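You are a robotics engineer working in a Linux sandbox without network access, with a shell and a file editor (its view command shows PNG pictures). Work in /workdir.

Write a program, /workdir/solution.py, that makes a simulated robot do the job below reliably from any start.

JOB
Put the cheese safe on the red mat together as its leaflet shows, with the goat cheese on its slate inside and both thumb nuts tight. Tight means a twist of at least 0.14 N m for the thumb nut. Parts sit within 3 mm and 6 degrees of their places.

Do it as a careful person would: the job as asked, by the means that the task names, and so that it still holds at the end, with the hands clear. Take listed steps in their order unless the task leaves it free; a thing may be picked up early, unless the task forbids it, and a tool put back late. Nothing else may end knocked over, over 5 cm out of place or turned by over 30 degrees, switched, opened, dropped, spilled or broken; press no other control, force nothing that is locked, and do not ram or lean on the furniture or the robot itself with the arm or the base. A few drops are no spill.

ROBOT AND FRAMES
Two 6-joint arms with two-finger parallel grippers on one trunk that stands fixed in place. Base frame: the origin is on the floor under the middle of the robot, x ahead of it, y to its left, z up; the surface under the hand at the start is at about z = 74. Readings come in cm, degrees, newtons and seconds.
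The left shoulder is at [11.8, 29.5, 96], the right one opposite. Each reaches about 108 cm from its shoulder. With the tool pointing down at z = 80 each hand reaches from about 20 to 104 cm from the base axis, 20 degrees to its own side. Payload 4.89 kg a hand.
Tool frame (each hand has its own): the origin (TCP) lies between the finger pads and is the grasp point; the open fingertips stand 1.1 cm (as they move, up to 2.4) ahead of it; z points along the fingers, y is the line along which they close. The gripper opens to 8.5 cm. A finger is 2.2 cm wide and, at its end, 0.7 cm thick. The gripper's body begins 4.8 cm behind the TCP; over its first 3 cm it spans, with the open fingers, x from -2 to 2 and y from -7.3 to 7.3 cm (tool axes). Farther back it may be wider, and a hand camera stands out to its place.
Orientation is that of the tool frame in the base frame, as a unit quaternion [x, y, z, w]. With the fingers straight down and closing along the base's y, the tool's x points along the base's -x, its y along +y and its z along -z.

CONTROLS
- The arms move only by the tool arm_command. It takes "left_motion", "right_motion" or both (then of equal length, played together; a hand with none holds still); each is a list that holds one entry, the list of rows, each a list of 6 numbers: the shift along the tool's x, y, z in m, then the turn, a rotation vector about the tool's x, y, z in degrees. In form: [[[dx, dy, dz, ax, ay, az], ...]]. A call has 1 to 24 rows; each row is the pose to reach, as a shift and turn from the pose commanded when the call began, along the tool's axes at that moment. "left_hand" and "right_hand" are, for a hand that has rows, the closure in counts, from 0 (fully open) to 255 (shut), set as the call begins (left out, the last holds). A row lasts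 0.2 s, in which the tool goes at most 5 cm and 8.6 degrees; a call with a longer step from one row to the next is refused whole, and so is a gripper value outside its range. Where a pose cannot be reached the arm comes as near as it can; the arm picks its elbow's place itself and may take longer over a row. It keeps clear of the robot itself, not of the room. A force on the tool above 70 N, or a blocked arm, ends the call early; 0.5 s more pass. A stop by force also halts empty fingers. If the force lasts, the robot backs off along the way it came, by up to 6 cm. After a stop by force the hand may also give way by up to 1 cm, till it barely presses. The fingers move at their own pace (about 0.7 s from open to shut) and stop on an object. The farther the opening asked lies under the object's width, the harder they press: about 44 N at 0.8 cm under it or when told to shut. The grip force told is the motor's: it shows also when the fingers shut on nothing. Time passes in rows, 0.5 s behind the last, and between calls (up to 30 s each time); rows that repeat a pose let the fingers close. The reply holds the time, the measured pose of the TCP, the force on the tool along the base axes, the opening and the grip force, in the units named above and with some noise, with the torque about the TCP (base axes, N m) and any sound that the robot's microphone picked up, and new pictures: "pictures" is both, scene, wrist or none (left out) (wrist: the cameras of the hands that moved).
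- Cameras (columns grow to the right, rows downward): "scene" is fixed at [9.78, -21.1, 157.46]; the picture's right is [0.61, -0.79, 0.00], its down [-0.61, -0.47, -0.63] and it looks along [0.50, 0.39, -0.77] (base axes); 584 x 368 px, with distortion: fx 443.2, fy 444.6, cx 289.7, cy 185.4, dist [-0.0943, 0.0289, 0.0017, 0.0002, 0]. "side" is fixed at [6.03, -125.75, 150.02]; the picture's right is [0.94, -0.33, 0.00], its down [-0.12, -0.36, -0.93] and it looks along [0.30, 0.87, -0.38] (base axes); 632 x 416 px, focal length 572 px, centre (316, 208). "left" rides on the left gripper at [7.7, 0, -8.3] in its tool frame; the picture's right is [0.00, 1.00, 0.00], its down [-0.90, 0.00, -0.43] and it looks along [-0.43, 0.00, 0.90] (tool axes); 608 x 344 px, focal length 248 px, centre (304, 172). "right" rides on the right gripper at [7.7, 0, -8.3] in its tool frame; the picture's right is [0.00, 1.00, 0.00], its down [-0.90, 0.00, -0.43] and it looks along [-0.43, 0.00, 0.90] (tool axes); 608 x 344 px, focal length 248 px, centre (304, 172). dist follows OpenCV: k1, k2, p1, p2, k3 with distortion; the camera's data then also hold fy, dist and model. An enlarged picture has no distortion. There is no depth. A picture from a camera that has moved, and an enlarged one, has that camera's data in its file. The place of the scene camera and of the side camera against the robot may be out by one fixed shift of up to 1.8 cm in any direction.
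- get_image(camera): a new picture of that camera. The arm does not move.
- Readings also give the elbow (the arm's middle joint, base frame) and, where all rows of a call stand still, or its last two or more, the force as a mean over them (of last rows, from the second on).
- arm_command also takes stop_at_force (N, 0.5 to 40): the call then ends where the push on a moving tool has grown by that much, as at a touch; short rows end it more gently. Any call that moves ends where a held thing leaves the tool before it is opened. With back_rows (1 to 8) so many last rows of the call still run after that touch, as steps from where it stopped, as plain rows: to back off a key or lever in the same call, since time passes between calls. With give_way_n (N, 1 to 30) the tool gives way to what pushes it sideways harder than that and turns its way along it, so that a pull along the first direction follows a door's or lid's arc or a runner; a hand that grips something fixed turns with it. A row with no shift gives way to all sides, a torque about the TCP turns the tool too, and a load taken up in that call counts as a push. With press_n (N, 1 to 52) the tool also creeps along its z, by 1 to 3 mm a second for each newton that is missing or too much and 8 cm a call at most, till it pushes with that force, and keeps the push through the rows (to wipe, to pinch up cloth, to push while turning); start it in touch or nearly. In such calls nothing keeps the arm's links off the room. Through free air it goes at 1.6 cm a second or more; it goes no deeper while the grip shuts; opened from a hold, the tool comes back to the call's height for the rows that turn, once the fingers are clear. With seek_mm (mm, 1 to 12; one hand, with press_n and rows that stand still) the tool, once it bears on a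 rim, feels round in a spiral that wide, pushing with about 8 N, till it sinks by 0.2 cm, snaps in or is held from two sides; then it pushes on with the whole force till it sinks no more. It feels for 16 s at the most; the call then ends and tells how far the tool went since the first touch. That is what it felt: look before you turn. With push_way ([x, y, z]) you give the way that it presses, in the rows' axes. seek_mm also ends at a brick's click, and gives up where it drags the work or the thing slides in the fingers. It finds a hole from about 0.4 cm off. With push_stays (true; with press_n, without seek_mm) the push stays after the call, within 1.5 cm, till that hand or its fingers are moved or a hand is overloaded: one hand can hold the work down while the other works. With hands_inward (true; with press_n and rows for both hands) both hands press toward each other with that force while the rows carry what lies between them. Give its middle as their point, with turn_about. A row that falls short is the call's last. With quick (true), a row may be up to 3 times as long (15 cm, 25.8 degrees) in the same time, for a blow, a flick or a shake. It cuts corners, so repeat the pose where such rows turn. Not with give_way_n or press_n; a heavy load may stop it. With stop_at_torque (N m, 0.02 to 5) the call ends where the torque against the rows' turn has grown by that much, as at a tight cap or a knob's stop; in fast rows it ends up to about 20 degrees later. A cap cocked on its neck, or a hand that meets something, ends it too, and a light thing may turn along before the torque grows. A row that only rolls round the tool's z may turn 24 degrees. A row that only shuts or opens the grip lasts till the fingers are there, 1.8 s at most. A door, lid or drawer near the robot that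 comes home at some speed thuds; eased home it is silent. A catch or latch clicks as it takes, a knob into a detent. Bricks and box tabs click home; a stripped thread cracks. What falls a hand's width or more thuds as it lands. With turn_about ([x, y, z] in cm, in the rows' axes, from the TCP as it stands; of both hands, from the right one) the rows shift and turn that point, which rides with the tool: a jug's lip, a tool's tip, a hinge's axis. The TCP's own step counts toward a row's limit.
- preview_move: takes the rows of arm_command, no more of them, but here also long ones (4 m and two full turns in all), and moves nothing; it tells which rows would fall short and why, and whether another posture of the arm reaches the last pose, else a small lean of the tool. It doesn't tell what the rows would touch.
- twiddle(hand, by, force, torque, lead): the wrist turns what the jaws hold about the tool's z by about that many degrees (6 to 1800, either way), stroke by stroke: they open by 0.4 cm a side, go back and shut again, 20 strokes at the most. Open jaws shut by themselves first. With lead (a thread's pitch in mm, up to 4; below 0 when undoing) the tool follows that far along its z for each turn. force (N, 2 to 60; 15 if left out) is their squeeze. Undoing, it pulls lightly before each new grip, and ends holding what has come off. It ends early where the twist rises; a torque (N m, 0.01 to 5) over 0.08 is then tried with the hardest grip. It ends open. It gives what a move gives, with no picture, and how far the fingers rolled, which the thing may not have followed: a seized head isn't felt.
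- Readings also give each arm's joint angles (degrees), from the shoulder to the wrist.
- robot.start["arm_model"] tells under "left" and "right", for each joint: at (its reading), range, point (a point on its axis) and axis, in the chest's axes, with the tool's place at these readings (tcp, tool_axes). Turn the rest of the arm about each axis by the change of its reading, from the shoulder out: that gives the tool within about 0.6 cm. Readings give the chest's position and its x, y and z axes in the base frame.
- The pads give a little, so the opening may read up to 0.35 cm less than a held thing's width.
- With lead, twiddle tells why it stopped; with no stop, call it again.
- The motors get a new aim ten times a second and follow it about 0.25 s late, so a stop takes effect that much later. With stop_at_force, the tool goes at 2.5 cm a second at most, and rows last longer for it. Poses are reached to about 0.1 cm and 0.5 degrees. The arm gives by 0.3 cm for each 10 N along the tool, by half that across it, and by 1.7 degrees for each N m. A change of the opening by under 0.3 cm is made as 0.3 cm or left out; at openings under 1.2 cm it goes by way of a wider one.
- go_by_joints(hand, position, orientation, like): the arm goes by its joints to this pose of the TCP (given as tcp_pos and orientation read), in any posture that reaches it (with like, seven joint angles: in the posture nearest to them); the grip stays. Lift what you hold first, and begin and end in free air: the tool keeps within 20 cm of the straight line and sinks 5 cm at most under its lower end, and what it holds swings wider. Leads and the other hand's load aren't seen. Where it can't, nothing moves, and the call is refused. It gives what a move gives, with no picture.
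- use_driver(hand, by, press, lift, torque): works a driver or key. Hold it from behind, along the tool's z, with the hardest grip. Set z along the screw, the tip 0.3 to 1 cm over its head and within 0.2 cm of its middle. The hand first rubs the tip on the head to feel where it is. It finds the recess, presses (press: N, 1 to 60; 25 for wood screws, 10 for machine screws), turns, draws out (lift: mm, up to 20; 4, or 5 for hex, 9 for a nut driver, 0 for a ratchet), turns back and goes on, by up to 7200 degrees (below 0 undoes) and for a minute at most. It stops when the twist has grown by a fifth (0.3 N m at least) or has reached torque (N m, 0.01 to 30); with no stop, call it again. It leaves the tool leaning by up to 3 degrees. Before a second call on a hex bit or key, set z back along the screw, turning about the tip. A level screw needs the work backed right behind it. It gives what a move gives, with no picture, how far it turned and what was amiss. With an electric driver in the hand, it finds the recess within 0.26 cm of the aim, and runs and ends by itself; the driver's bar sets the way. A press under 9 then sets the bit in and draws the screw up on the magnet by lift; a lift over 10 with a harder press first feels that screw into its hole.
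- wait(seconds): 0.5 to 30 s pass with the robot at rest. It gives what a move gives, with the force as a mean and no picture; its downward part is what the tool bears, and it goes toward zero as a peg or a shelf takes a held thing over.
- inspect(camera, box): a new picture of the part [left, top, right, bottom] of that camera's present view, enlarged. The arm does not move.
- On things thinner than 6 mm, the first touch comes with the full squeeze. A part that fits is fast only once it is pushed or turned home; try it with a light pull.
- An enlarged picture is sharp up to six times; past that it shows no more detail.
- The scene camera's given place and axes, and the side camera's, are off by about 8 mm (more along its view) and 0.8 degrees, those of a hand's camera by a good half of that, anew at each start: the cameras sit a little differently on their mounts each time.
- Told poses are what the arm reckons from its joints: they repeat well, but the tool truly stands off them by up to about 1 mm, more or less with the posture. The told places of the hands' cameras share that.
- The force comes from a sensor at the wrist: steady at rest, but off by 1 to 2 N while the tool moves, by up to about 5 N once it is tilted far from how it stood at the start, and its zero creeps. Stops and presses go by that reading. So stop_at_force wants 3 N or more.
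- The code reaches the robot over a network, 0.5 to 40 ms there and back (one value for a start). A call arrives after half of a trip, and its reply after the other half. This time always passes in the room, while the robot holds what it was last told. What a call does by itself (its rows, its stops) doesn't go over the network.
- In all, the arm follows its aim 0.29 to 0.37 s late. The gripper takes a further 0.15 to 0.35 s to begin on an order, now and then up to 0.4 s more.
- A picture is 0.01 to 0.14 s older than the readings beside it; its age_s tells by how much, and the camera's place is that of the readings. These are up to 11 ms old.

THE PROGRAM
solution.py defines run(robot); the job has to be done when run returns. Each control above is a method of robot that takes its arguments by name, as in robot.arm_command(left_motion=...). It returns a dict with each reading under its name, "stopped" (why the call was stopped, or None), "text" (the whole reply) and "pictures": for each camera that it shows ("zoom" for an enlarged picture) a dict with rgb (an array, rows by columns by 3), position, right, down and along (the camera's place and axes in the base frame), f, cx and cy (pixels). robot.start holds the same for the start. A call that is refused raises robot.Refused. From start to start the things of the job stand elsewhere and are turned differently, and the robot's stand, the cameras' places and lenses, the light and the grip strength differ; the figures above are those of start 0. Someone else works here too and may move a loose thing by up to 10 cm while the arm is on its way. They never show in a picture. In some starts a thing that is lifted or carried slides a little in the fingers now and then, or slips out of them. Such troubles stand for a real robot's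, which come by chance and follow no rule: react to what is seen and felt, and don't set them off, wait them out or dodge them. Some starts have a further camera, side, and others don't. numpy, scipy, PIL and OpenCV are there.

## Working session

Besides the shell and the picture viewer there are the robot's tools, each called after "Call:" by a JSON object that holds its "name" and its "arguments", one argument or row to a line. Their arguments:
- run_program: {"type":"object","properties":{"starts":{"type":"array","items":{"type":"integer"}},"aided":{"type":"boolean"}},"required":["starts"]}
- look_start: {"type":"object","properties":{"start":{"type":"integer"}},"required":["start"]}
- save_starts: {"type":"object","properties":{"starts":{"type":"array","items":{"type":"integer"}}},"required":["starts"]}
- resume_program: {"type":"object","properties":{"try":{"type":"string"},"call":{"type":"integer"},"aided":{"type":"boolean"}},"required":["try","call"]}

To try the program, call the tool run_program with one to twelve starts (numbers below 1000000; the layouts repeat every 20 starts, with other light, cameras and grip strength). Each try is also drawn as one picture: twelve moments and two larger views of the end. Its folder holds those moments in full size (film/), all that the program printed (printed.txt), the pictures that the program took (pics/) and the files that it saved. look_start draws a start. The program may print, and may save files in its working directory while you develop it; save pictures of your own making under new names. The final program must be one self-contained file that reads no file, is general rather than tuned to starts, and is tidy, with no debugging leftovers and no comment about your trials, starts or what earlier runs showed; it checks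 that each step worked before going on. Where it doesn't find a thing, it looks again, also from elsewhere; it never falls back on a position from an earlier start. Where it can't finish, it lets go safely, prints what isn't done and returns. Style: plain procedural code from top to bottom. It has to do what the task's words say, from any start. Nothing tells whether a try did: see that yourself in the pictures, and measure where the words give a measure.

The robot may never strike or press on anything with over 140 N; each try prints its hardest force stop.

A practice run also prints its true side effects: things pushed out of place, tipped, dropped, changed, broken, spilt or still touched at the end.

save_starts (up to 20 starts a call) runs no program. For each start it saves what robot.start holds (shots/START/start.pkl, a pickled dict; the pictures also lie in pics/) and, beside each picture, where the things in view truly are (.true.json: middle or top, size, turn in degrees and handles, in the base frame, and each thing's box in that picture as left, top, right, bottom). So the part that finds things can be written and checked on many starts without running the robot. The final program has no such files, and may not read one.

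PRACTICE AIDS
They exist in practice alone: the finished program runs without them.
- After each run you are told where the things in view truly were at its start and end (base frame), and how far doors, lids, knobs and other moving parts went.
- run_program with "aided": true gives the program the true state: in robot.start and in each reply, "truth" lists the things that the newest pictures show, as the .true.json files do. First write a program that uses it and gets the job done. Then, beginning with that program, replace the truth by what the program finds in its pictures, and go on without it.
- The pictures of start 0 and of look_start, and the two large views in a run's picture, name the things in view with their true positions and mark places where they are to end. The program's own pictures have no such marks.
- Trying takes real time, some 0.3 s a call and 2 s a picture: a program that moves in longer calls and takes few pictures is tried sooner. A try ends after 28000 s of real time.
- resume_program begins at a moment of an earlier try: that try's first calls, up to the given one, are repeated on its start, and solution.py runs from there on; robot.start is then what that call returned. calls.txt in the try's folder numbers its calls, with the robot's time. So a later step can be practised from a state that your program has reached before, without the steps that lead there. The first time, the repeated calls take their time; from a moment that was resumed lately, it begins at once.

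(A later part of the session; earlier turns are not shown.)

```bash
cd /workdir; sed -n 1,360p src/e_steps.py
```

```text
# ---------------------------------------------------------------- surveying

def frame_model(fitted):
    """The part by which the frame is best seen once these parts are on it, and its seat."""
    return next(((part, seat) for part, seat in fitted if part is ROOF), (FRAME, np.eye(4)))


def built(job, but=None, more=()):
    """The frame and what is on it, as blinds."""
    return [(job.frame @ seat, part.solids) for part, seat in [(FRAME, np.eye(4)), *job.done, *more] if part is not but]


def loose_blinds(job, but=None):
    return [(pose, part.solids) for part, pose in job.loose if part is not but]


def photograph_table(job):
    """Pictures of the whole table from both hands, each time from other places."""
    sway, views = (0, 0, 1, -1)[job.surveys % 4], []
    job.surveys += 1
    for hand in job.hands:
        park(hand)
    for hand in job.hands:
        for x in (50, 66, 82):
            target = x - 5 * abs(sway), (17 + 7 * sway) * hand.side - 3, TABLE
            travel(hand, within_reach(hand, eye_pose(target, 41, 20 * sway, 12)))
            views.append(look(hand))
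        hand.white = np.median([table_white(view) for view in views[-3:]], axis=0)
        park(hand)
    return views


def loose_places(job, views, part):
    """Where loose parts of this kind seem to be, the likeliest first. A nut on a stud never counts as loose."""
    places, taken = [], [job.frame @ seat for other, seat in (STEPS if part is NUT else job.done) if other is part]
    for foot in part.feet:
        for score, pose in likely_places(views, part, TABLE + foot, built(job)):
            if (abs((inv(job.frame) @ pose)[:2, 3]).max() < 6.4) == (foot > 0.5):
                known = any(other is part and apart(pose, place) < 1 for other, place in job.loose or ())
                places.append((score * 1.5 ** known * 0.7 ** sum(apart(pose, m) < 1.5 for m in job.misses), pose))
    found = []
    for score, pose in sorted(places, key=lambda place: -place[0]):
        if score > 0.08 and all(apart(pose, other) > 2 for other in taken + found):
            found.append(pose)
    return found


def survey(job):
    """Finds the frame, the parts that are still loose, and whatever else stands on the table."""
    follow_frame(job, choose_hand(job, job.frame))
    views, loose, places = photograph_table(job), [], {}
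    for part in (SLATE, CHEESE, PANEL, ROOF, NUT):
        count = sum(other is part for other, _ in STEPS[len(job.done):])
        places[part.name] = loose_places(job, views, part)[:5] if count else []
        loose += [(part, pose) for pose in places[part.name][:count]]
    near, far = table_ends(views)
    job.loose, job.clutter, job.clearing = loose, clutter(views, near, far), clearing(views)
    job.nut_spots = places[NUT.name]
    job.panel_spots = blue_spots(views, built(job) + loose_blinds(job, but=PANEL), far) + places[PANEL.name][:4]


# ---------------------------------------------------------------- the frame and the cameras

def calibrate(job, hand):
    """Finds how the hand's camera sits on its mount, by looking at the frame from all round. Gives the views."""
    matches, heading = [], arm_plane(hand, job.frame @ DOWN)[0]
    for index, roll in enumerate(np.linspace(-140, 140, 7)):
        distance, slant = ((25, 25.5), (33, 12))[index % 2]
        tool = within_reach(hand, eye_pose(job.frame[:3, 3] + (0, 0, 6), distance, heading + roll, slant))
        (move if index else travel)(hand, tool)
        view = look(hand, outline(FRAME, job.frame, 1.5))
        starts = [seek([view], FRAME, shift(z=z) @ job.frame, 2.5, 6, step=0.25) for z in (-1.2, -0.4, 0.4, 1.2)]
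        _, share, found = max((fit([view], FRAME, start, (1, 1, 1, 0.5, 0.5, 8)) for start in starts),
                              key=lambda result: result[1])
        matches += found if share > 0.7 else []
        if index > len(matches) + 1:
            raise Setback('the frame is not where it seemed to be')
    values, guess = np.zeros(12), at_height(job.frame, TABLE)
    for span in (1, 0.3, 0.1, 0.06):
        values = solve(matches, lambda v: np.concatenate(
            [edge_errors(m, m.view.told @ from_vector(v[6:]), guess @ from_vector(v[:6])) for m in matches]),
            values, (2, 2, 0.05, 0.1, 0.1, 10) + (0.5,) * 6, span)
    job.frame, hand.mount = guess @ from_vector(values[:6]), from_vector(values[6:])
    hand.table = job.frame[2, 3]
    for match in matches:
        match.view.pose = match.view.told @ hand.mount
    park(hand)
    return [match.view for match in matches]


def turn_to_studs(job, views):
    """Turns the frame's axes to suit STEPS: brass studs on the first diagonal, and the dowel (-, +) the far one."""
    yellowness = np.zeros(4)
    for view, (index, (x, y)) in product(views, enumerate(CORNERS)):
        pin = apply(inv(view.pose) @ job.frame, [[(x, y, z) for z in np.linspace(10.3, 11.3, 6)]])
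        _, green, blue = sample(view.image, project(view.lens, pin))[0].T + 10
        yellowness[index] += np.median(np.log(green / blue))
    first = int(yellowness[1::2].sum() > yellowness[::2].sum())
    job.frame = max((job.frame @ turn(z=quarter) for quarter in QUARTERS[first::2]),
                    key=lambda pose: apply(pose, (-POST, POST, 0))[0])
    print('studs', yellowness / len(views), to_vector(job.frame))


def find_frame(job):
    places = likely_places(photograph_table(job), FRAME, TABLE)
    if not places:
        raise Setback('the frame is not to be seen')
    job.frame = max(places, key=lambda place: place[0] * 0.5 ** sum(apart(place[1], m) < 2 for m in job.misses))[1]
    job.misses.append(job.frame)
    for hand in job.hands:
        views = calibrate(job, hand)
    job.misses.clear()
    turn_to_studs(job, views)


def measure_frame(job, hand, views, more=(), far=False):
    """Renews the frame's pose as this hand sees it. Tells whether the frame was recognised."""
    model, seat = frame_model([*job.done, *more])
    blinds = built(job, model, more) + ([(views[0].tool @ hand.grip, hand.part.solids)] if hand.part else [])
    guess = at_height(upright(job.frame), hand.table) @ seat
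    if far:
        guess = seek(views[:1], model, guess, 11, 44, blinds, 0.3)
    pose, share = locate(views, model, guess, 0.8, 3, (1, 1, 0.03, 0.06, 0.06, 8), blinds)
    found = share > (0.7 if far else 0.58)
    if found:
        job.frame = pose @ inv(seat)
    return found


def follow_frame(job, hand):
    """Looks whether the frame has been shifted or turned, and takes note of it."""
    heading = arm_plane(hand, job.frame @ DOWN)[0]
    travel(hand, within_reach(hand, eye_pose(job.frame[:3, 3] + (0, 0, 6), 33, heading, 12)))
    views = [look(hand)]
    if not measure_frame(job, hand, views):
        measure_frame(job, hand, views, far=True)


# ---------------------------------------------------------------- gripping

def grip_of(part, yaw=0, lean=0):
    """The tool's pose on the part. It leans about the line along which the fingers close."""
    return shift(z=part.tips + tips_ahead(part.width)) @ turn(z=yaw) @ turn(y=lean) @ DOWN


def points_in(blinds):
    return np.vstack([apply(pose, list(product(*(np.linspace(a, b, int((b - a) / 0.7) + 2) for a, b in zip(*limits)))))
                      for pose, boxes in blinds for limits in boxes])


def clearance(tool, opening, obstacles):
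    """The least gap between the obstacles and the hand as it comes in along its axis; below zero if it hits them."""
    boxes, points = hand_boxes(opening), apply(inv(tool), obstacles)
    points = points[(norm(points[:, :2], axis=1) < 14) & (points[:, 2] < 6), None]
    beside = np.maximum(boxes[:, 0, :2] - points[..., :2], points[..., :2] - boxes[:, 1, :2]).max(axis=2)
    return np.maximum(beside, points[..., 2] - boxes[:, 1, 2]).min(initial=3.0)


def failed_tries(job, tool):
    return sum(apart(tool, miss) < 1.5 and norm(to_vector(inv(miss) @ tool)[3:]) < 25 for miss in job.misses)


def choose_grip(job, hand, part, pose, lean, others):
    """The tool's pose on the part that keeps the hand clearest of other things and lets its camera see the part."""
    beyond = norm(job.clutter[:, :2] - pose[:2, 3], axis=1) > part.width / 2 + 0.8
    obstacles = np.vstack([job.clutter[beyond], points_in(others)])

    def merit(grip):
        tool = pose @ grip
        roll = abs(wrist_roll(hand, tool))
        view = SimpleNamespace(lens=hand.lens, image=hand.lens['rgb'], pose=shift(z=4) @ tool @ CAMERA, blinds=others)
        return (min(clearance(tool, part.gape, obstacles), 2.0) + in_sight(view, apply(pose, part.edges[:, 0])).mean()
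                - 0.6 * (roll / 150) ** 3 - 100 * (roll > 160) - 1.5 * failed_tries(job, tool))

    grip = max((grip_of(part, yaw, lean) for yaw in range(0, 360, part.period or 10)), key=merit)
    if part is NUT and clearance(pose @ grip, part.gape, obstacles) < -0.2:
        raise Setback('there is no room for the hand over the thumb nut')
    print('grip', part.name, hand.name, to_vector(pose)[[0, 1, 2, 5]], 'roll', round(wrist_roll(hand, pose @ grip)),
          'clear', round(clearance(pose @ grip, part.gape, obstacles), 2), 'lean', lean)
    return grip


def reach_to(hand, place):
    return spare_reach(hand, shift(*place[:2, 3], TRAVEL_HEIGHT) @ DOWN)


def choose_hand(job, *places):
    """The hand that reaches these places best. The other one makes way."""
    hand = max(job.hands, key=lambda h: min(reach_to(h, place) for place in places))
    for other in job.hands:
        if other is not hand:
            park(other)
    return hand


def choose_hold(job, hand, part, seat):
    """The part's turn on its seat and the hand's lean on it: none, unless the arm is too short for a far panel."""
    def merit(hold):
        turned, lean = hold
        tool = shift(z=10) @ job.frame @ turned @ grip_of(part, 0, lean)
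        return 500 * min(spare_reach(hand, tool), 0.9) - 20 * abs(lean) - abs(wrist_roll(hand, tool))

    return max(product([seat @ turn(z=yaw) for yaw in range(0, 360, part.period or 90)],
                       range(-32, 33, 4) if part is PANEL else [0]), key=merit)


def reach_for(job, hand, part, pose, lean=0, height_slack=0.08):
    """Brings the open fingers down round the part, measuring it on the way."""
    others = [(place, boxes) for place, boxes in built(job) + loose_blinds(job)
              if boxes is not part.solids or apart(place, pose) > 1]
    grip = choose_grip(job, hand, part, pose, lean, others)
    job.misses.append(pose @ grip)
    pose = shift(z=hand.table - TABLE) @ pose
    set_fingers(hand, part.gape)
    for height in (min(12.0, 95 - (pose @ grip)[2, 3]), part.top - part.tips + 1.0):
        travel(hand, within_reach(hand, shift(z=height) @ pose @ grip))
        pose, share = locate([look(hand, outline(part, pose, 1.5))], part, pose, 1.2, 6,
                             (1, 1, height_slack, 1, 1, 8), others)
        pose = upright(pose)
        if share < 0.6:
            raise Setback(f'the {part.name} is not where it seemed to be')
    goal = pose @ grip
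    settle(hand, shift(z=height) @ goal, [(1, 0, 2), (-1, 0, 2)], 0.06)
    if not lower(hand, goal[2, 3], 0.4) and hand.tool[2, 3] > goal[2, 3] + 0.25:
        raise Setback(f'the hand met something on its way down to the {part.name}')
    job.misses.pop()


def close_on(hand, part, grip, width, gape):
    set_fingers(hand, part.width - part.squeeze)
    if abs(hand.opening - width) > 0.2:
        set_fingers(hand, gape)
        raise Setback(f'the fingers did not close on the {part.name}')
    hand.part, hand.grip = part, inv(grip)
    hand.source = hand.tool @ hand.grip


def fetch(job, part, seat):
    """Picks up a loose part. Gives the hand and the part's seat. One that lies on the frame is taken first."""
    loose = [item for item in job.loose if item[0] is part]
    if not loose:
        raise Setback(f'no {part.name} is to be seen')
    _, pose = item = min(loose, key=lambda item: item[1][2, 3] < TABLE + 0.7)
    job.loose = [other for other in job.loose if other is not item]
    hand = choose_hand(job, pose, job.frame @ seat)
    seat, lean = choose_hold(job, hand, part, seat)
    reach_for(job, hand, part, pose, lean)
    close_on(hand, part, grip_of(part, 0, lean), part.width, part.gape)
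    rise(hand)
    return hand, seat


def measure_grip(job, hand, views):
    """Renews the part's pose in the fingers, where it may have slid or swung; the roof may also turn on its knob."""
    tool, on_knob = views[0].tool, hand.part is ROOF
    slack = 0.4, 0.04, 0.3, 0.3, 4, 6 if on_knob else 0.3
    pose, share = max((locate(views, hand.part, tool @ hand.grip, 1.8, 8, slack, built(job), axis)
                       for axis in ((1, 2) if on_knob else (1,))), key=lambda result: result[1])
    print('in hand', to_vector(grip_of(hand.part, 0) @ inv(tool) @ pose), round(share, 2))
    if share < 0.6:
        raise Setback(f'the {hand.part.name} is askew in the fingers')
    hand.grip = inv(tool) @ pose


def release(hand):
    """Lets go in two stages, so that the fingers still guide the part as it settles."""
    part, hand.part = hand.part, None
    set_fingers(hand, max(part.width, hand.opening) + 0.35)
    set_fingers(hand, part.gape)


def put_back(hand):
    """Sets what the hand holds down where it was picked up."""
    goal = hand.source @ inv(hand.grip)
    travel(hand, shift(z=4) @ goal)
    for aside in (0, 0.15, -0.15, 0):
        settle(hand, shift(z=2) @ goal @ shift(y=aside), outline(hand.part, hand.grip)[::2], 0.06)
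        lower(hand, goal[2, 3] - 0.3, 0.2)
        if hand.tool[2, 3] < goal[2, 3] + 0.3:
            break
    release(hand)
    rise(hand)


# ---------------------------------------------------------------- taking up panels and nuts that have fallen

def look_round(job, hand, spot, radius, height):
    """Enlarged views from four sides of what is on a spot."""
    set_fingers(hand, OPEN)
    views, heading = [], arm_plane(hand, spot @ DOWN)[0]
    for roll in (-135, -45, 45, 135):
        tool = within_reach(hand, eye_pose(spot[:3, 3] + (0, 0, 4.5), 31, heading + roll, 32))
        while clearance(tool, OPEN, job.clutter) < 1:
            tool = within_reach(hand, shift(z=1) @ tool)
        with suppress(Setback):
            travel(hand, tool)
        views.append(look(hand, spot[:3, 3] + corners_of((-radius, -radius, 0), (radius, radius, height))))
    return views


def things_around(job, middle, extent, more=()):
    """Points in all that stands on the table, but for the part with this middle and extent."""
    things = np.vstack([job.clutter - (0, 0, z) for z in range(0, 14, 2)])
    things = things[(things[:, 2] > TABLE) & (abs(apply(inv(middle), things)) > extent).any(axis=1)]
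    return np.vstack([things, points_in([*built(job), *loose_blinds(job), *more])])


def strain(hand, tool):
    """How awkward a pose is for the arm."""
    tilt, roll = tilt_of(tool @ DOWN), abs(wrist_roll(hand, tool))
    return (tilt / 70) ** 2 + (roll / 300) ** 2 + 100 * (tilt > 66 or roll > 160 or spare_reach(hand, tool) < 1)


def best_hold(job, hand, holds):
    """The hold that leaves the hand most room and strains it least.

    A hold has a part, the tool's pose on the table (goal) and on the part (grip), the width between the fingers and
    their gape before, the things around and a merit of its own.
    """
    best = SimpleNamespace(merit=-50, part=None)
    for hold in holds:
        hold.merit -= strain(hand, hold.goal) + failed_tries(job, hold.goal)
        if hold.merit + 0.8 > best.merit:
            way = [hold.goal] + [shift(z=z) @ hold.goal @ shift(z=-3) for z in (2, 5)]
            lowest = min(apply(hold.goal, corners_of(*limits))[:, 2].min() for limits in hand_boxes(OPEN)[6:])
            room = min(lowest - TABLE - 1.6, *(clearance(pose, hold.gape, hold.things) for pose in way))
            hold.merit += min(0.8, room, 4 * room)
            best = max(best, hold, key=lambda h: h.merit)
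    print('hold', hand.name, round(best.merit, 2), *([] if best.part is None else
          [to_vector(best.goal @ DOWN), to_vector(best.grip @ TIPS @ DOWN), best.width, best.gape]))
    return best


def take_hold(job, hand, hold):
    """Comes in along the fingers and shuts them. A pinching fingertip is first set down on the gauze."""
    if not hold.part:
        raise Setback('there is no way to take hold of the part')
    pinch = hold.width != hold.part.width
    job.misses.append(hold.goal)
    set_fingers(hand, hold.gape)
    travel(hand, hold.goal @ shift(z=-3.2))
    try:
        if move(hand, hold.goal @ shift(z=-0.3 * pinch), 0.2, stop_at_force=3.5) and pinch:
            move(hand, hold.goal @ shift(z=0.3), 0.04, stop_at_force=3.5)
        elif (inv(hold.goal) @ hand.tool)[2, 3] < -0.45:
            raise Setback(f'the hand met something on its way to the {hold.part.name}')
        if pinch:
            set_fingers(hand, hold.width - 0.25)
        close_on(hand, hold.part, hold.grip, hold.width, hold.gape)
    except Setback:
        back_away(hand)
        raise
    job.misses.pop()


def back_away(hand):
    move(hand, hand.tool @ shift(z=-4), 0.5)
    rise(hand)
```

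```bash
cd /workdir; sed -n 360,700p src/e_steps.py; cat src/z_debug.py; cat dev/build.sh; cat dev/x14.py dev/x17.py
```

```text
    rise(hand)


def set_down(hand, goal, things):
    """Carries the part to the tool's goal, no higher than it must, and leaves it there."""
    way = np.linspace(hand.tool[:2, 3], goal[:2, 3], 12)
    height = things[norm(things[:, None, :2] - way, axis=2).min(axis=1) < 11, 2].max(initial=TABLE + 2) - TABLE + 2.5
    print('set down', height, to_vector(goal @ DOWN))
    move(hand, shift(z=1.5) @ hand.tool, 0.5)
    move(hand, at_height(hand.tool, max(hand.tool[2, 3], goal[2, 3] + height)), 2.5)
    move(hand, at_height(goal, hand.tool[2, 3]), 3.0)
    lower(hand, goal[2, 3] + 0.15, 0.4)
    release(hand)
    back_away(hand)


# Ways to hold a panel: the tool's pose on it, the width between the fingers and their gape before. A side rail is
# held by its faces, or pinched across, with one fingertip in the window's recess.
TIPS = shift(z=tips_ahead(PANEL.width))
SIDE_GRIPS = [(shift(3.85, 0, z) @ turn(y=lean) @ DOWN @ inv(TIPS), PANEL.width, gape)
              for z in (3, 4.25, 5.5) for lean in (45, 55, 70, 90) for gape in (PANEL.gape, 1.4)]
PINCHES = [(shift(4.15, 0, z) @ turn(x=-90) @ DOWN @ turn(z=roll) @ inv(TIPS), 1.2, 2.4)
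           for z in (4.25, 3, 5.5) for roll in (-90, 90)]


def top_grips(lean):
    return [(shift(z=0.3) @ grip_of(PANEL, 0, lean), PANEL.width, gape) for gape in (PANEL.gape, 1.5)]


def panel_holds(job, panels, grips, flips=FLIPS):
    holds = []
    for panel in panels:
        things = things_around(job, panel @ MIDDLE, (5.5, 1.2, 5),
                               [(other, PANEL.solids[:1]) for other in panels if other is not panel])
        holds += [SimpleNamespace(part=PANEL, goal=panel @ flip @ grip, grip=grip, width=width, gape=gape,
                                  things=things, merit=0.1 * gape - 0.1 * abs((grip @ TIPS)[2, 3] - 4.25))
                  for flip, (grip, width, gape) in product(flips, grips)]
    return holds


def panels_at(job, hand, spot):
    return panels_in(look_round(job, hand, spot, 9, 9), at_height(spot, TABLE + 4.5)[:3, 3],
                     built(job) + loose_blinds(job, but=PANEL))


def lay_flat(job, hand, things):
    """Leaves the panel lying in the clearing, with its length along x."""
    rests = [turn(x=90)] + [turn(x=tip) @ turn(y=spin) for tip in (-30, 30) for spin in (0, 90)]
    panel = min((job.clearing @ MIDDLE @ rest @ inv(MIDDLE) @ flip for rest in rests for flip in FLIPS),
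                key=lambda pose: strain(hand, pose @ inv(hand.grip)))
    set_down(hand, shift(z=hand.table - outline(PANEL, panel)[:, 2].min()) @ panel @ inv(hand.grip), things)


def tip_up(job, taker, lean):
    """The other hand pinches the panel in the clearing and tips it up, so that the taker gets its top rail."""
    giver = next(hand for hand in job.hands if hand is not taker)
    park(taker)
    lying = [panel @ flip for panel in panels_at(job, giver, job.clearing) for flip in FLIPS]
    lying = [panel for panel in lying if panel[2, 1] > 0.97 and panel[1, 2] * giver.side < -0.8]
    if not lying:
        raise Setback('the panel does not lie where it was put')
    hold, = panel_holds(job, lying[:1], PINCHES[1:2], [np.eye(4)])
    take_hold(job, giver, hold)
    raised = shift(z=1.2) @ lying[0] @ turn(x=-45)
    move(giver, shift(z=1.2) @ giver.tool, 0.4)
    if not move(giver, raised @ hold.grip, 0.5):
        raise Setback('the panel could not be tipped up')
    take_hold(job, taker, best_hold(job, taker, panel_holds(job, [raised], top_grips(lean))))
    release(giver)
    back_away(giver)
    park(giver)


def fetch_upset_panel(job, seat):
    """Like fetch, for panels that may no longer stand upright in their holder."""
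    job.loose = [item for item in job.loose if item[0] is not PANEL]
    spots = list(job.panel_spots)
    while spots:
        spot = spots.pop(0)
        hand = choose_hand(job, spot, job.frame @ seat)
        panels = panels_at(job, hand, spot)
        if not panels:
            job.panel_spots = [other for other in job.panel_spots if other is not spot]
            continue
        turned, lean = choose_hold(job, hand, PANEL, seat)
        top, side = (best_hold(job, hand, panel_holds(job, panels, grips))
                     for grips in (top_grips(lean), SIDE_GRIPS + PINCHES))
        if top.merit > min(side.merit, -0.4):
            take_hold(job, hand, top)
        else:
            take_hold(job, hand, side)
            lay_flat(job, hand, side.things)
            if side.width == PANEL.width:
                spots.insert(0, job.clearing)
                continue
            hand = max(job.hands, key=lambda h: reach_to(h, job.frame @ seat))
            turned, lean = choose_hold(job, hand, PANEL, seat)
            tip_up(job, hand, lean)
        rise(hand)
        return hand, turned
    raise Setback('no panel is to be seen')


def nut_holds(job, nut, ground_z):
    """Holds across the nut's axis. Each has the lean at which it is set down: swung over if that helps it up."""
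    things, holds = things_around(job, nut, (1.8, 1.8, 1.8)), []
    heading = np.degrees(np.arctan2(nut[1, 2], nut[0, 2]))
    for yaw, (lean, after) in product(range(0, 360, 15 if abs(nut[2, 2]) > 0.7 else 180),
                                      ((0, 0), (-25, -25), (25, 25), (50, 50), (50, -40), (-40, 50))):
        tips = shift(*nut[:3, 3]) @ turn(z=heading + yaw) @ turn(y=lean) @ DOWN @ shift(z=0.6)
        tips[2, 3] = max(tips[2, 3], ground_z + 0.15 + 1.1 * abs(tips[2, 0]))
        goal = tips @ shift(z=-tips_ahead(NUT.width))
        holds.append(SimpleNamespace(part=NUT, goal=goal, grip=inv(nut @ inv(NUT_RESTS[0][0])) @ goal, width=NUT.width,
                                     gape=NUT.gape, things=things, after=after,
                                     merit=1.2 * (turn(y=after) @ DOWN @ inv(goal) @ nut)[2, 2]))
    return holds


def stand_nut(job):
    """Brings a nut to the clearing and turns it, a quarter at a time, until it stands. Gives its pose."""
    job.loose = [item for item in job.loose if item[0] is not NUT]
    spots, handled = list(job.nut_spots), 0
    while spots and handled < 5:
        spot = spots.pop(0)
        hand = choose_hand(job, spot)
        nut = nut_in(look_round(job, hand, spot, 2.5, 2), shift(z=hand.table - TABLE) @ spot, built(job))
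        if nut is None:
            continue
        hold = best_hold(job, hand, nut_holds(job, nut, spot[2, 3] + hand.table - TABLE))
        if hold.merit > 1.2 and hold.after == 0:
            return at_height(upright(nut), spot[2, 3])
        take_hold(job, hand, hold)
        attitude = turn(z=90 * hand.side * np.sign(hold.after or 1)) @ turn(y=hold.after) @ DOWN
        middle = at_height(job.clearing, hand.table + 0.95)
        set_down(hand, middle @ attitude @ shift(*-(inv(hold.goal) @ nut)[:3, 3]), hold.things)
        spots, handled = [job.clearing], handled + 1
    raise Setback('no thumb nut could be stood up')


# ---------------------------------------------------------------- putting parts on the frame

def over_seat(job, hand, seat, height):
    """The tool's pose that holds the part at this height over its seat."""
    return job.frame @ shift(z=height) @ seat @ inv(hand.grip)


def height_over(job, hand, seat):
    return (inv(job.frame @ seat) @ hand.tool @ hand.grip)[2, 3]


def take_sight(job, hand, seat, closeup):
    """Measures the part in the fingers and the frame. The close-up spans the given points about the seat."""
    views = [look(hand), look(hand, apply(job.frame @ seat, closeup))]
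    measure_grip(job, hand, views)
    if not measure_frame(job, hand, views):
        raise Setback('the frame is not where it was')


def line_up(job, hand, seat, height, within):
    goal, points = over_seat(job, hand, seat, height), outline(hand.part, hand.grip)[::2]
    move(hand, goal, 1.0)
    settle(hand, goal, points if hand.part.period else hand.grip[None, :3, 3], within)


def lower_to(job, hand, seat, height, step, force=4.0):
    arrived = lower(hand, hand.tool[2, 3] - height_over(job, hand, seat) + height, step, force)
    print('lowered', arrived, to_vector(inv(job.frame @ seat) @ hand.tool @ hand.grip))
    return arrived


def is_home(job, hand, seat, limit):
    """Whether the part is down on its seat. It may be lower than reckoned, if it has slid."""
    if height_over(job, hand, seat) > limit:
        with suppress(Setback):
            measure_grip(job, hand, [look(hand)])
    return height_over(job, hand, seat) < limit


def put_inside(job, hand, seat):
    """Lowers the slate or the cheese between the posts."""
    travel(hand, over_seat(job, hand, seat, 13.3 - seat[2, 3]))
    take_sight(job, hand, seat, outline(FRAME, inv(seat)))
    travel(hand, over_seat(job, hand, seat, 2.0))
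    take_sight(job, hand, seat, [(-6.5, -4, 0), (-6.5, 4, 0), (2, 0, 4)])
    line_up(job, hand, seat, 1.0, 0.04)
    lower_to(job, hand, seat, -0.3, 0.08)
    return is_home(job, hand, seat, 0.33)


def put_panel(job, hand, seat):
    travel(hand, within_reach(hand, over_seat(job, hand, seat, 11.5)))
    take_sight(job, hand, seat, [(-6.5, -1.5, 8.6), (-6.5, 1.5, 8.6), (-3, 0, 17.8)])
    line_up(job, hand, seat, 10.0, 0.04)
    if lower_to(job, hand, seat, 9.1, 0.3) and lower_to(job, hand, seat, 7.9, 0.1):
        if lower_to(job, hand, seat, 0.5, 0.4, 8):
            lower_to(job, hand, seat, -0.3, 0.08)
    return is_home(job, hand, seat, 2.0)


def put_roof(job, hand, seat):
    travel(hand, over_seat(job, hand, seat, 3.5) @ shift(x=-3.3))
    take_sight(job, hand, seat, [(-6.8, -7, 0), (-6.8, 7, 0), (-1.5, -6.8, 4.4), (-1.5, 6.8, 4.4)])
    move(hand, over_seat(job, hand, seat, 3.3), 1.0)
    line_up(job, hand, seat, 2.2, 0.04)
    lower_to(job, hand, seat, -0.3, 0.1)
    return is_home(job, hand, seat, 0.5)


def put_nut(job, hand, seat):
    """Holds the nut just over the stud's tip, so well centred that it takes the thread without jolting the cheese."""
    travel(hand, within_reach(hand, over_seat(job, hand, seat, 4.0)))
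    take_sight(job, hand, seat, [(-1.5, -1.5, 0), (-1.5, 1.5, 0), (1.5, 0, 5.6)])
    move(hand, over_seat(job, hand, seat, 2.8), 1.0)
    view = look(hand, apply(job.frame @ seat, [(-0.8, -1.3, 0.7), (-0.8, 1.3, 0.7), (1.3, 0, 4.4)]))
    measure_grip(job, hand, [view])
    guess = job.frame @ at_height(seat, STUD_TOP)
    tip, share = locate([view], STUD_TIP, guess, 0.3, 0, (0.2, 0.2, 0.02, 0.01, 0.01, 0.01))
    print('tip', (tip - guess)[:3, 3], share)
    if share < 0.7:
        return False
    job.frame = shift(*(tip - guess)[:3, 3]) @ job.frame
    line_up(job, hand, seat, 1.22, 0.025)
    measure_grip(job, hand, [look(hand, outline(NUT, hand.tool @ hand.grip, 0.5))])
    off = to_vector(inv(job.frame @ seat) @ hand.tool @ hand.grip)
    print('over stud', off)
    return norm(off[:2]) < 0.08 and off[2] < 1.5 and norm(off[3:5]) < 3


def sits(job, hand, part, seat, highest):
    """Whether the part is on its seat, no higher than that, as seen from two sides."""
    rise(hand)
    for yaw in (0, 40):
        views = []
        for aside in (-7, 7):
            eye = eye_pose(job.frame[:3, 3] + (0, 0, 9), 23, yaw_of(hand.tool @ DOWN) + yaw * (aside < 0), 25.5)
            travel(hand, within_reach(hand, eye @ shift(y=aside)))
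            views.append(look(hand, outline(FRAME, job.frame, 2.0)))
        if measure_frame(job, hand, views, [(part, seat)]):
            pose, share = max((locate(views, part, job.frame @ seat @ shift(z=z), 0.4, 3, (0.15, 0.15, 0.3, 0.7, 0.7, 2),
                                      built(job)) for z in np.arange(0, highest, 0.3)), key=lambda result: result[1])
            off = to_vector(inv(job.frame @ seat @ shift(z=part.top / 2)) @ pose @ shift(z=part.top / 2))
            print('sits', part.name, off, round(share, 2))
            in_place = norm(off[:2]) < (0.4 if part is NUT else 0.25) and -0.25 < off[2] < highest and norm(off[3:]) < 4
            if share > 0.55 and in_place and any(shows_tint(view, part, pose) for view in views):
                return True
    return False


def fetch_and_put(job, part, seat):
    """Gives the hand that did it."""
    if job.setbacks:
        job.upset.add(part.name)
    if part is NUT and part.name in job.upset:
        pose = stand_nut(job)
        job.loose.append((NUT, pose))
    hand, seat = fetch_upset_panel(job, seat) if part is PANEL and part.name in job.upset else fetch(job, part, seat)
    put = {PANEL.name: put_panel, ROOF.name: put_roof, NUT.name: put_nut}.get(part.name, put_inside)
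    if not any(put(job, hand, seat) for _ in range(5)):
        raise Setback(f'the {part.name} does not go into its place')
    release(hand)
    return hand


def twiddle(hand, **options):
    """Tells whether the twist rose to the torque that was asked for."""
    reply = note(hand, hand.robot.twiddle(hand=hand.name, **options))
    print('twiddle', options, reply['stopped'], reply['fingers rolled'], reply['strokes'], to_vector(hand.tool @ DOWN))
    if 'nothing' in (reply['stopped'] or ''):
        raise Setback('the fingers have come off the thumb nut')
    return 'torque asked' in (reply['stopped'] or '')


def tighten(job, seat):
    """Runs a nut down its stud with light strokes, then turns it tight, asking for less only if the fingers slip."""
    hand = choose_hand(job, job.frame @ seat)
    reach_for(job, hand, NUT, at_height(job.frame, TABLE) @ seat @ shift(z=0.4), height_slack=0.3)
    tight = (any(twiddle(hand, by=1800, force=15, torque=0.06, lead=1.0) for _ in range(5))
             and any(twiddle(hand, by=200, torque=torque) for torque in (0.2, 0.2, 0.18, 0.18, 0.16, 0.16)))
    set_fingers(hand, NUT.gape)
    follow_frame(job, hand)
    if not (tight and sits(job, hand, NUT, seat, 0.25)):
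        raise Setback('a thumb nut is not tight')


def install(job, part, seat):
    """Puts a part on its seat, unless an earlier try has left it there, and sees that it sits."""
    highest = 0.8 if part is NUT else 0.25
    if job.setbacks and sits(job, choose_hand(job, job.frame @ seat), part, seat, highest):
        job.loose = [item for item in job.loose if item[0] is not part or apart(item[1], job.frame @ seat) > 2]
    elif not sits(job, fetch_and_put(job, part, seat), part, seat, highest):
        raise Setback(f'the {part.name} does not sit in its place')
    if part is NUT:
        tighten(job, seat)
    job.done.append((part, seat))


# ---------------------------------------------------------------- the job

def free_hands(job):
    for hand in sorted(job.hands, key=lambda h: h.part is not None):
        with suppress(Setback):
            if hand.part:
                put_back(hand)
        if hand.part:
            release(hand)
        with suppress(Setback):
            park(hand)


def persist(job, step, *arguments):
    """Does a step. After a setback it frees the hands, surveys the table again and starts the step over."""
    job.setbacks = 0
    while job.setbacks < 8:
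        try:
            if job.setbacks and job.loose is not None:
                survey(job)
            return step(job, *arguments)
        except Setback as setback:
            print('Setback:', setback)
            job.setbacks += 1
            free_hands(job)
    raise Setback('eight tries at one step failed')


def run(robot):
    job = SimpleNamespace(hands=[new_hand(robot, name) for name in ('left', 'right')], frame=None, loose=None,
                          clutter=None, clearing=None, panel_spots=[], nut_spots=[], upset=set(), done=[], misses=[],
                          surveys=0, setbacks=0)
    try:
        persist(job, find_frame)
        persist(job, survey)
        for part, seat in STEPS:
            persist(job, install, part, seat)
        print('The cheese safe is together and both thumb nuts are tight.')
    except (Setback, robot.Refused) as reason:
        print(f'Not finished: {reason}. Still to be fitted:', ', '.join(part.name for part, _ in STEPS[len(job.done):]))
    free_hands(job)

np.set_printoptions(precision=2,suppress=True,linewidth=200)
import pickle as _pk
import builtins as _b
def print(*a):
    with open('log.txt','a') as f: _b.print(*a,file=f)
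    if str(a[0]).startswith(('Setback','Not fin','The cheese','SOUND','STOP')): _b.print(f'{_now[0]:.0f}',*a)
_locate=locate; _n=[0]; _now=[0]; _fit=fit; _last=[]
def fit(*a,**k):
    r=_fit(*a,**k); _last.append(r); del _last[:-2]; return r
def locate(views,part,guess,*a,**k):
    pose,share=_locate(views,part,guess,*a,**k)
    ms=max(_last,key=lambda r:r[1])[2]; ims=[]
    for v in views:
        im=v.lens['rgb'][:,:,::-1].copy()
        for m in ms:
            if m.view is not v: continue
            u=project(m.view.lens,apply(inv(m.view.pose)@pose,m.points)); e=edge_errors(m,m.view.pose,pose)
            ok=(m.weight>0.15)&(abs(e)<0.03+0.5/m.scale)
            for p,o in zip(u,ok): cv2.circle(im,(int((p[0]-.5)*16),int((p[1]-.5)*16)),14,(0,255,0) if o else (255,0,255),-1,cv2.LINE_AA,4)
        ims.append(cv2.resize(im,(608,344)))
    _n[0]+=1
    cv2.imwrite(f'fit{_n[0]:03d}_{part.name[:5]}.jpg',np.hstack(ims[:2]),[cv2.IMWRITE_JPEG_QUALITY,88])
    if share<0.72: _pk.dump(([{k:x for k,x in vars(v).items() if k!='image'} for v in views],part.name,guess,a,k),open(f'fit{_n[0]:03d}.pkl','wb'))
    print(f'  [{_n[0]:03d} t={_now[0]:.0f} {part.name} {share:.2f}/{min(r[1] for r in _last):.2f} n={sum(len(m.points) for m in ms)} {to_vector(pose)}]')
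    return pose,share
_note=note
def note(hand,r):
    _now[0]=r['time']
    if r.get('heard'): print('SOUND',r['time'],r['heard'])
    if r.get('stopped') and 'as much as was asked' not in r['stopped'] and 'torque asked' not in r['stopped']: print('STOP',r['time'],r['stopped'][:150],r[hand.name+'_tcp_pos'])
    return _note(hand,r)
_photo=photograph_table
def photograph_table(job):
    vs=_photo(job)
    cv2.imwrite(f'survey{job.surveys}.jpg',np.vstack([np.hstack([vs[i].lens['rgb'],vs[i+3].lens['rgb']]) for i in (2,1,0)])[:,:,::-1])
    _pk.dump(([{k:x for k,x in vars(v).items() if k!='image'} for v in vs],job.frame,len(job.done)),open(f'survey{job.surveys}.pkl','wb'))
    return vs
_survey=survey
def survey(job):
    _survey(job); print('SURVEY',job.surveys,to_vector(job.frame)[[0,1,5]],[(p.name,to_vector(q)[[0,1,2,5]].round(1).tolist()) for p,q in job.loose],'clearing',job.clearing[:2,3])
_install=install
def dump_job(job,tag):
    P=[SLATE,CHEESE,PANEL,ROOF,NUT]; ix=lambda p:[q is p for q in P].index(True)
    d=dict(clearing=job.clearing,panel_spots=job.panel_spots,nut_spots=job.nut_spots,upset=job.upset,frame=job.frame,loose=[(ix(p),q) for p,q in job.loose],clutter=job.clutter,n=len(job.done),surveys=job.surveys,
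           hands=[{k:(dict(v,rgb=v['rgb'].shape) if k=='lens' else v) for k,v in vars(h).items() if k in('drift','mount','lens','white','table')} for h in job.hands])
    _pk.dump(d,open(f'job_{tag}.pkl','wb'))
def install(job,*a):
    dump_job(job,f'{len(job.done)}_{_now[0]:.1f}'); return _install(job,*a)
_panels_in=panels_in; _m=[0]
def panels_in(views,centre,blinds):
    _m[0]+=1; r=_panels_in(views,centre,blinds)
    _pk.dump(([{k:x for k,x in vars(v).items() if k!='image'} for v in views],centre,blinds,r),open(f'round{_m[0]}.pkl','wb'))
    print(f'ROUND {_m[0]} t={_now[0]:.0f}',centre,len(r)); return r
_nut_in=nut_in
def nut_in(views,spot,blinds):
    _m[0]+=1; r=_nut_in(views,spot,blinds)
    _pk.dump(([{k:x for k,x in vars(v).items() if k!='image'} for v in views],spot,blinds,r),open(f'nut{_m[0]}.pkl','wb'))
    print(f'NUT {_m[0]} t={_now[0]:.0f}',spot[:3,3],None if r is None else (r[:3,3],r[:3,2])); return r
cd /workdir; cat src/a_base.py src/b_arm.py src/c_see.py src/d_find.py src/e_steps.py src/z_debug.py > solution.py; python -c "import solution"; python -m pyflakes solution.py 2>/dev/null; date

# experiment: the program itself lets one panel fall, to exercise the recovery
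SEED=0
_fetch=fetch; _dropped=[]
def fetch(job,part,seat):
    rng=np.random.default_rng(int(abs(job.hands[0].mount[0,3])*1e6)+SEED)
    k=2+rng.integers(4); z=rng.uniform(88,101); 
    if part is not PANEL or _dropped or len(job.done)<k: return _fetch(job,part,seat)
    global rise
    _rise=rise
    def r(hand):
        if not hand.part: return _rise(hand)
        _dropped.append(1)
        move(hand,within_reach(hand,at_height(hand.tool,min(z,97.5))),2.5)
        if z>97.5:
            d=job.frame[:2,3]-hand.tool[:2,3]; move(hand,shift(*(d*(z-97.5)/5))@hand.tool@turn(z=rng.uniform(-40,40)))
        hand.part=None; set_fingers(hand,1.6); hand.robot.wait(seconds=2)
        raise Setback(f'(test) dropped panel {k-2} from z {z:.1f}')
    rise=r
    try: return _fetch(job,part,seat)
    finally: rise=_rise
_take=take_hold; SHOTS=[]
def take_hold(job,hand,hold):
    try: _take(job,hand,hold)
    finally:
        SHOTS.append(hand.robot.get_image(camera='scene')['pictures']['scene']['rgb']); print('  took',_now[0],hand.reply[hand.name+'_joint angles'],hand.opening)
        cv2.imwrite(f'take{len(SHOTS)}.jpg',SHOTS[-1][:,:,::-1])

# experiment: the program lets a nut fall several times and stands it up again
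def run(robot):
    job = SimpleNamespace(hands=[new_hand(robot, name) for name in ('left', 'right')], frame=None, loose=None,
                          clutter=None, clearing=None, panel_spots=[], nut_spots=[], upset=set(), done=[], misses=[],
                          surveys=0, setbacks=0)
    persist(job, find_frame); persist(job, survey)
    rng=np.random.default_rng(int(abs(job.hands[0].mount[0,3])*1e6))
    P=[q for p,q in job.loose if p is NUT]; sources=[q.copy() for q in P]
    for k in range(4):
        try:
            hand,seat=fetch(job,NUT,STEPS[7][1])
            src=sources[k%2]; s=rng.uniform(0,0.7)*(rng.random()<0.5)
            xy=src[:2,3]*(1-s)+s*(job.frame@STEPS[7+k%2][1])[:2,3]
            move(hand,within_reach(hand,shift(*xy,rng.uniform(90,97.5))@turn(z=rng.uniform(-40,40))@turn(y=rng.uniform(-30,30))@DOWN))
            hand.part=None; set_fingers(hand,3.0); robot.wait(seconds=3); print('Setback: (test) drop',k,hand.tool[:3,3])
            free_hands(job)
        except Setback as e: print('Setback: pick',e); free_hands(job)
        for j in range(3):
            try:
                survey(job)
                job.nut_spots.sort(key=lambda q: apart(q,sources[1-k%2])<1)
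                pose=stand_nut(job); job.loose.append((NUT,pose)); _b.print('stands',pose[:2,3]); break
            except Setback as e: print('Setback:',e); free_hands(job)
        free_hands(job)
```

```bash
cd /workdir; ls runs | tail -8; ls runs/058*108* | head -80 | tr '\n' ' '; grep -n "SURVEY\|Setback\|STOP\|SOUND\|frame" runs/058*108*/log.txt | cut -c1-220 | head -70
```

```text
054_start105
055_start105
056_start105
057_start104
058_start106
058_start107
058_start108
058_start109
calls.txt film film.png fit001_frame.jpg fit002_thumb.jpg fit003_thumb.jpg fit004_frame.jpg fit005_thumb.jpg fit006_thumb.jpg fit007.pkl fit007_frame.jpg fit008.pkl fit008_frame.jpg fit009.pkl fit009_frame.jpg fit010.pkl fit010_frame.jpg fit011.pkl fit011_frame.jpg fit012.pkl fit012_frame.jpg fit013.pkl fit013_frame.jpg fit014.pkl fit014_frame.jpg fit015.pkl fit015_frame.jpg fit016.pkl fit016_frame.jpg fit017.pkl fit017_frame.jpg fit018.pkl fit018_frame.jpg fit019.pkl fit019_frame.jpg fit020.pkl fit020_frame.jpg fit021.pkl fit021_frame.jpg fit022.pkl fit022_frame.jpg fit023.pkl fit023_frame.jpg fit024.pkl fit024_frame.jpg log.txt nut1.pkl nut10.pkl nut11.pkl nut12.pkl nut13.pkl nut14.pkl nut15.pkl nut16.pkl nut17.pkl nut18.pkl nut19.pkl nut2.pkl nut20.pkl nut21.pkl nut22.pkl nut23.pkl nut24.pkl nut25.pkl nut26.pkl nut27.pkl nut28.pkl nut29.pkl nut3.pkl nut30.pkl nut31.pkl nut32.pkl nut33.pkl nut34.pkl nut35.pkl nut36.pkl nut37.pkl nut38.pkl nut39.pkl nut4.pkl 2:  [001 t=96 frame 0.87/0.87 n=360 [ 63.48  -4.5   74.05   0.01  -0.   -83.88]]
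4:SURVEY 2 [ 63.48  -4.5  -83.88] [('slate', [73.8, -29.8, 74.0, 4.6]), ('cheese', [78.0, -7.8, 74.0, 0.0]), ('panel', [56.8, 12.2, 74.5, 97.6]), ('panel', [52.8, 11.8, 74.5, 97.6]), ('panel', [61.0, 12.8, 74.5, 97.6]), 
8:SOUND 162.5 thud
9:Setback: (test) drop 0 [ 73.88 -16.72  91.54]
10:  [004 t=178 frame 0.89/0.89 n=350 [ 63.49  -4.52  74.05   0.     0.   -83.93]]
12:SURVEY 3 [ 63.49  -4.52 -83.93] [('slate', [74.0, -29.8, 74.0, 4.6]), ('cheese', [78.0, -7.8, 74.0, 0.0]), ('panel', [61.0, 12.8, 74.5, 97.6]), ('panel', [52.8, 11.5, 74.5, 97.6]), ('panel', [48.2, 11.2, 74.5, 97.6]),
31:SOUND 430.3 thud
32:Setback: (test) drop 1 [71.12  0.9  95.45]
33:  [007 t=443 frame 0.07/0.07 n=265 [ 63.77  -3.82  74.05   0.     0.   -84.04]]
34:  [008 t=443 frame 0.26/0.21 n=316 [ 58.47   1.26  74.05  -0.     0.   -36.79]]
36:SURVEY 4 [ 63.49  -4.52 -83.93] [('slate', [73.8, -29.5, 74.0, 4.6]), ('cheese', [78.0, -7.8, 74.0, 0.0]), ('panel', [48.5, 11.2, 74.5, 97.6]), ('panel', [61.0, 12.8, 74.5, 97.6]), ('panel', [56.8, 12.2, 74.5, 97.6]),
47:Setback: no thumb nut could be stood up
48:  [009 t=595 frame 0.07/0.06 n=484 [ 63.1   -3.9   74.05   0.    -0.   -82.96]]
49:  [010 t=595 frame 0.22/0.15 n=340 [ 57.5    2.94  74.05   0.     0.   -41.14]]
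51:SURVEY 5 [ 63.49  -4.52 -83.93] [('slate', [73.8, -29.8, 74.0, 4.6]), ('cheese', [78.0, -7.8, 74.0, 0.0]), ('panel', [56.8, 12.2, 74.5, 97.6]), ('panel', [52.8, 11.8, 74.5, 97.6]), ('panel', [48.5, 11.2, 74.5, 97.6]),
62:Setback: no thumb nut could be stood up
63:  [011 t=744 frame 0.05/0.02 n=428 [ 63.    -4.71  74.05   0.     0.   -87.61]]
64:  [012 t=744 frame 0.34/0.33 n=352 [ 57.73  -0.16  74.05  -0.     0.   -39.52]]
66:SURVEY 6 [ 63.49  -4.52 -83.93] [('slate', [73.8, -29.8, 74.0, 4.6]), ('cheese', [78.0, -7.8, 74.0, 0.0]), ('panel', [56.8, 12.2, 74.5, 97.6]), ('panel', [52.8, 11.8, 74.5, 97.6]), ('panel', [48.5, 11.0, 74.5, 97.6]),
77:Setback: no thumb nut could be stood up
78:Setback: pick no thumb nut is to be seen
79:  [013 t=895 frame 0.03/0.01 n=353 [ 63.51  -4.31  74.05  -0.    -0.   -83.26]]
80:  [014 t=895 frame 0.21/0.15 n=370 [ 58.17   1.51  74.05   0.    -0.   -37.37]]
82:SURVEY 7 [ 63.49  -4.52 -83.93] [('slate', [74.0, -29.8, 74.0, 4.6]), ('cheese', [78.0, -7.8, 74.0, 0.0]), ('panel', [61.0, 12.8, 74.5, 97.6]), ('panel', [48.5, 11.0, 74.5, 97.6]), ('panel', [52.5, 11.8, 74.5, 97.6]),
93:Setback: no thumb nut could be stood up
94:  [015 t=1044 frame 0.06/0.04 n=358 [ 63.74  -3.95  74.05  -0.     0.   -85.53]]
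95:  [016 t=1044 frame 0.16/0.12 n=400 [  58.47    1.54   74.05   -0.     -0.   -129.1 ]]
97:SURVEY 8 [ 63.49  -4.52 -83.93] [('slate', [73.8, -29.8, 74.0, 4.6]), ('cheese', [78.0, -8.0, 74.0, 0.0]), ('panel', [61.0, 12.8, 74.5, 97.6]), ('panel', [48.5, 11.2, 74.5, 97.6]), ('panel', [56.8, 12.2, 74.5, 97.6]),
108:Setback: no thumb nut could be stood up
109:  [017 t=1195 frame 0.06/0.05 n=428 [ 63.03  -4.67  74.05  -0.     0.   -86.86]]
110:  [018 t=1195 frame 0.25/0.15 n=356 [ 58.48   1.21  74.05  -0.     0.   -36.49]]
112:SURVEY 9 [ 63.49  -4.52 -83.93] [('slate', [73.8, -29.8, 74.0, 4.6]), ('cheese', [78.2, -7.8, 74.0, 0.0]), ('panel', [56.8, 12.2, 74.5, 97.6]), ('panel', [48.5, 11.2, 74.5, 97.6]), ('panel', [61.0, 12.8, 74.5, 97.6])
123:Setback: no thumb nut could be stood up
124:Setback: pick no thumb nut is to be seen
125:  [019 t=1345 frame 0.05/0.03 n=338 [ 63.76  -3.64  74.05   0.     0.   -83.03]]
126:  [020 t=1345 frame 0.27/0.16 n=358 [ 58.48   1.22  74.05  -0.     0.   -36.7 ]]
128:SURVEY 10 [ 63.49  -4.52 -83.93] [('slate', [73.8, -29.8, 74.0, 4.6]), ('cheese', [78.0, -7.8, 74.0, 0.0]), ('panel', [56.8, 12.2, 74.5, 97.6]), ('panel', [48.5, 11.0, 74.5, 97.6]), ('panel', [52.8, 11.8, 74.5, 97.6]
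139:Setback: no thumb nut could be stood up
140:  [021 t=1496 frame 0.06/0.05 n=399 [ 63.24  -3.86  74.05   0.     0.   -83.66]]
141:  [022 t=1496 frame 0.27/0.24 n=376 [ 53.41  -5.48  74.05   0.    -0.   -39.91]]
143:SURVEY 11 [ 63.49  -4.52 -83.93] [('slate', [74.0, -29.8, 74.0, 4.6]), ('cheese', [78.0, -7.8, 74.0, 0.0]), ('panel', [61.0, 12.8, 74.5, 97.6]), ('panel', [52.8, 11.5, 74.5, 97.6]), ('panel', [48.5, 10.8, 74.5, 97.6]
154:Setback: no thumb nut could be stood up
155:  [023 t=1648 frame 0.05/0.03 n=321 [ 63.61  -3.88  74.05  -0.     0.   -86.73]]
156:  [024 t=1648 frame 0.17/0.13 n=381 [ 58.2    1.45  74.05   0.    -0.   -37.99]]
158:SURVEY 12 [ 63.49  -4.52 -83.93] [('slate', [73.8, -29.8, 74.0, 4.6]), ('cheese', [78.0, -7.8, 74.0, 0.0]), ('panel', [48.5, 11.2, 74.5, 97.6]), ('panel', [56.8, 12.2, 74.5, 97.6]), ('panel', [61.0, 12.5, 74.5, 97.6]
169:Setback: no thumb nut could be stood up
```

```bash
cd /workdir/runs/058_start108; sed -n 12,36p log.txt | cut -c1-260; python -c "
import cv2,numpy as np
a=cv2.imread('survey3.jpg');b=cv2.imread('survey4.jpg');cv2.imwrite('/tmp/a.jpg',cv2.resize(np.hstack([a,b]),None,fx=.7,fy=.7))"; awk '{print}' calls.txt | sed -n 1,3p; grep -n "" calls.txt | awk -F'[ ]+' '1' | wc -l
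```

```text
SURVEY 3 [ 63.49  -4.52 -83.93] [('slate', [74.0, -29.8, 74.0, 4.6]), ('cheese', [78.0, -7.8, 74.0, 0.0]), ('panel', [61.0, 12.8, 74.5, 97.6]), ('panel', [52.8, 11.5, 74.5, 97.6]), ('panel', [48.2, 11.2, 74.5, 97.6]), ('panel', [56.8, 12.2, 74.5, 97.6]), ('roo
  nut [(0.36, 356), (0.3, 468), (0.3, 446)]
NUT 1 t=228 [ 52.75 -23.25  74.05] None
  nut [(0.2, 355), (0.17, 464), (0.2, 445)]
NUT 2 t=250 [ 55.25 -27.    74.05] None
  nut [(0.36, 353), (0.45, 464), (0.36, 442)]
NUT 3 t=273 [ 59.   -38.5   74.05] None
  nut [(0.04, 355), (0.07, 468), (0.14, 444)]
NUT 4 t=295 [ 78.5  -34.75  74.05] None
  nut [(0.83, 361), (0.45, 469), (0.36, 439)]
NUT 5 t=318 [73.75  1.   74.02] (array([73.78,  0.99, 74.9 ]), array([ 0., -0.,  1.]))
hold left 1.87 [ 74.51   0.77  76.81   3.57  24.83 -16.08] [ -0.25   0.07   0.65   3.45  24.68 -16.11] 2.16 3.8
set down 13.951566271170492 [ 39.    -1.49  76.89 -19.61  19.61  88.44]
  nut [(0.84, 360), (0.51, 473), (0.33, 436)]
NUT 6 t=390 [39.   -2.25 74.05] (array([39.09, -2.54, 74.99]), array([-0., -0.,  1.]))
hold right 2.0 [39.09 -2.54 76.79  0.   -0.   28.18] [-0.   -0.    0.31 -0.27  0.08 28.18] 2.16 3.8
grip thumb nut right [39.09 -2.54 74.    0.  ] roll 5 clear 3.0 lean 0
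  [005 t=408 thumb nut 0.98/0.98 n=82 [39.07 -2.56 74.1   0.19 -0.09  0.  ]]
  [006 t=413 thumb nut 0.95/0.95 n=81 [39.   -2.64 74.18  0.23 -0.47  0.  ]]
SOUND 430.3 thud
Setback: (test) drop 1 [71.12  0.9  95.45]
  [007 t=443 frame 0.07/0.07 n=265 [ 63.77  -3.82  74.05   0.     0.   -84.04]]
  [008 t=443 frame 0.26/0.21 n=316 [ 58.47   1.26  74.05  -0.     0.   -36.79]]
spots [([57.25, 12.5], 0.237), ([81.25, -15.5], 0.082)]
SURVEY 4 [ 63.49  -4.52 -83.93] [('slate', [73.8, -29.5, 74.0, 4.6]), ('cheese', [78.0, -7.8, 74.0, 0.0]), ('panel', [48.5, 11.2, 74.5, 97.6]), ('panel', [61.0, 12.8, 74.5, 97.6]), ('panel', [56.8, 12.2, 74.5, 97.6]), ('panel', [52.8, 11.5, 74.5, 97.6]), ('roo
1 2.9 s arm_command
2 5.5 s arm_command
3 8.4 s arm_command
802
```

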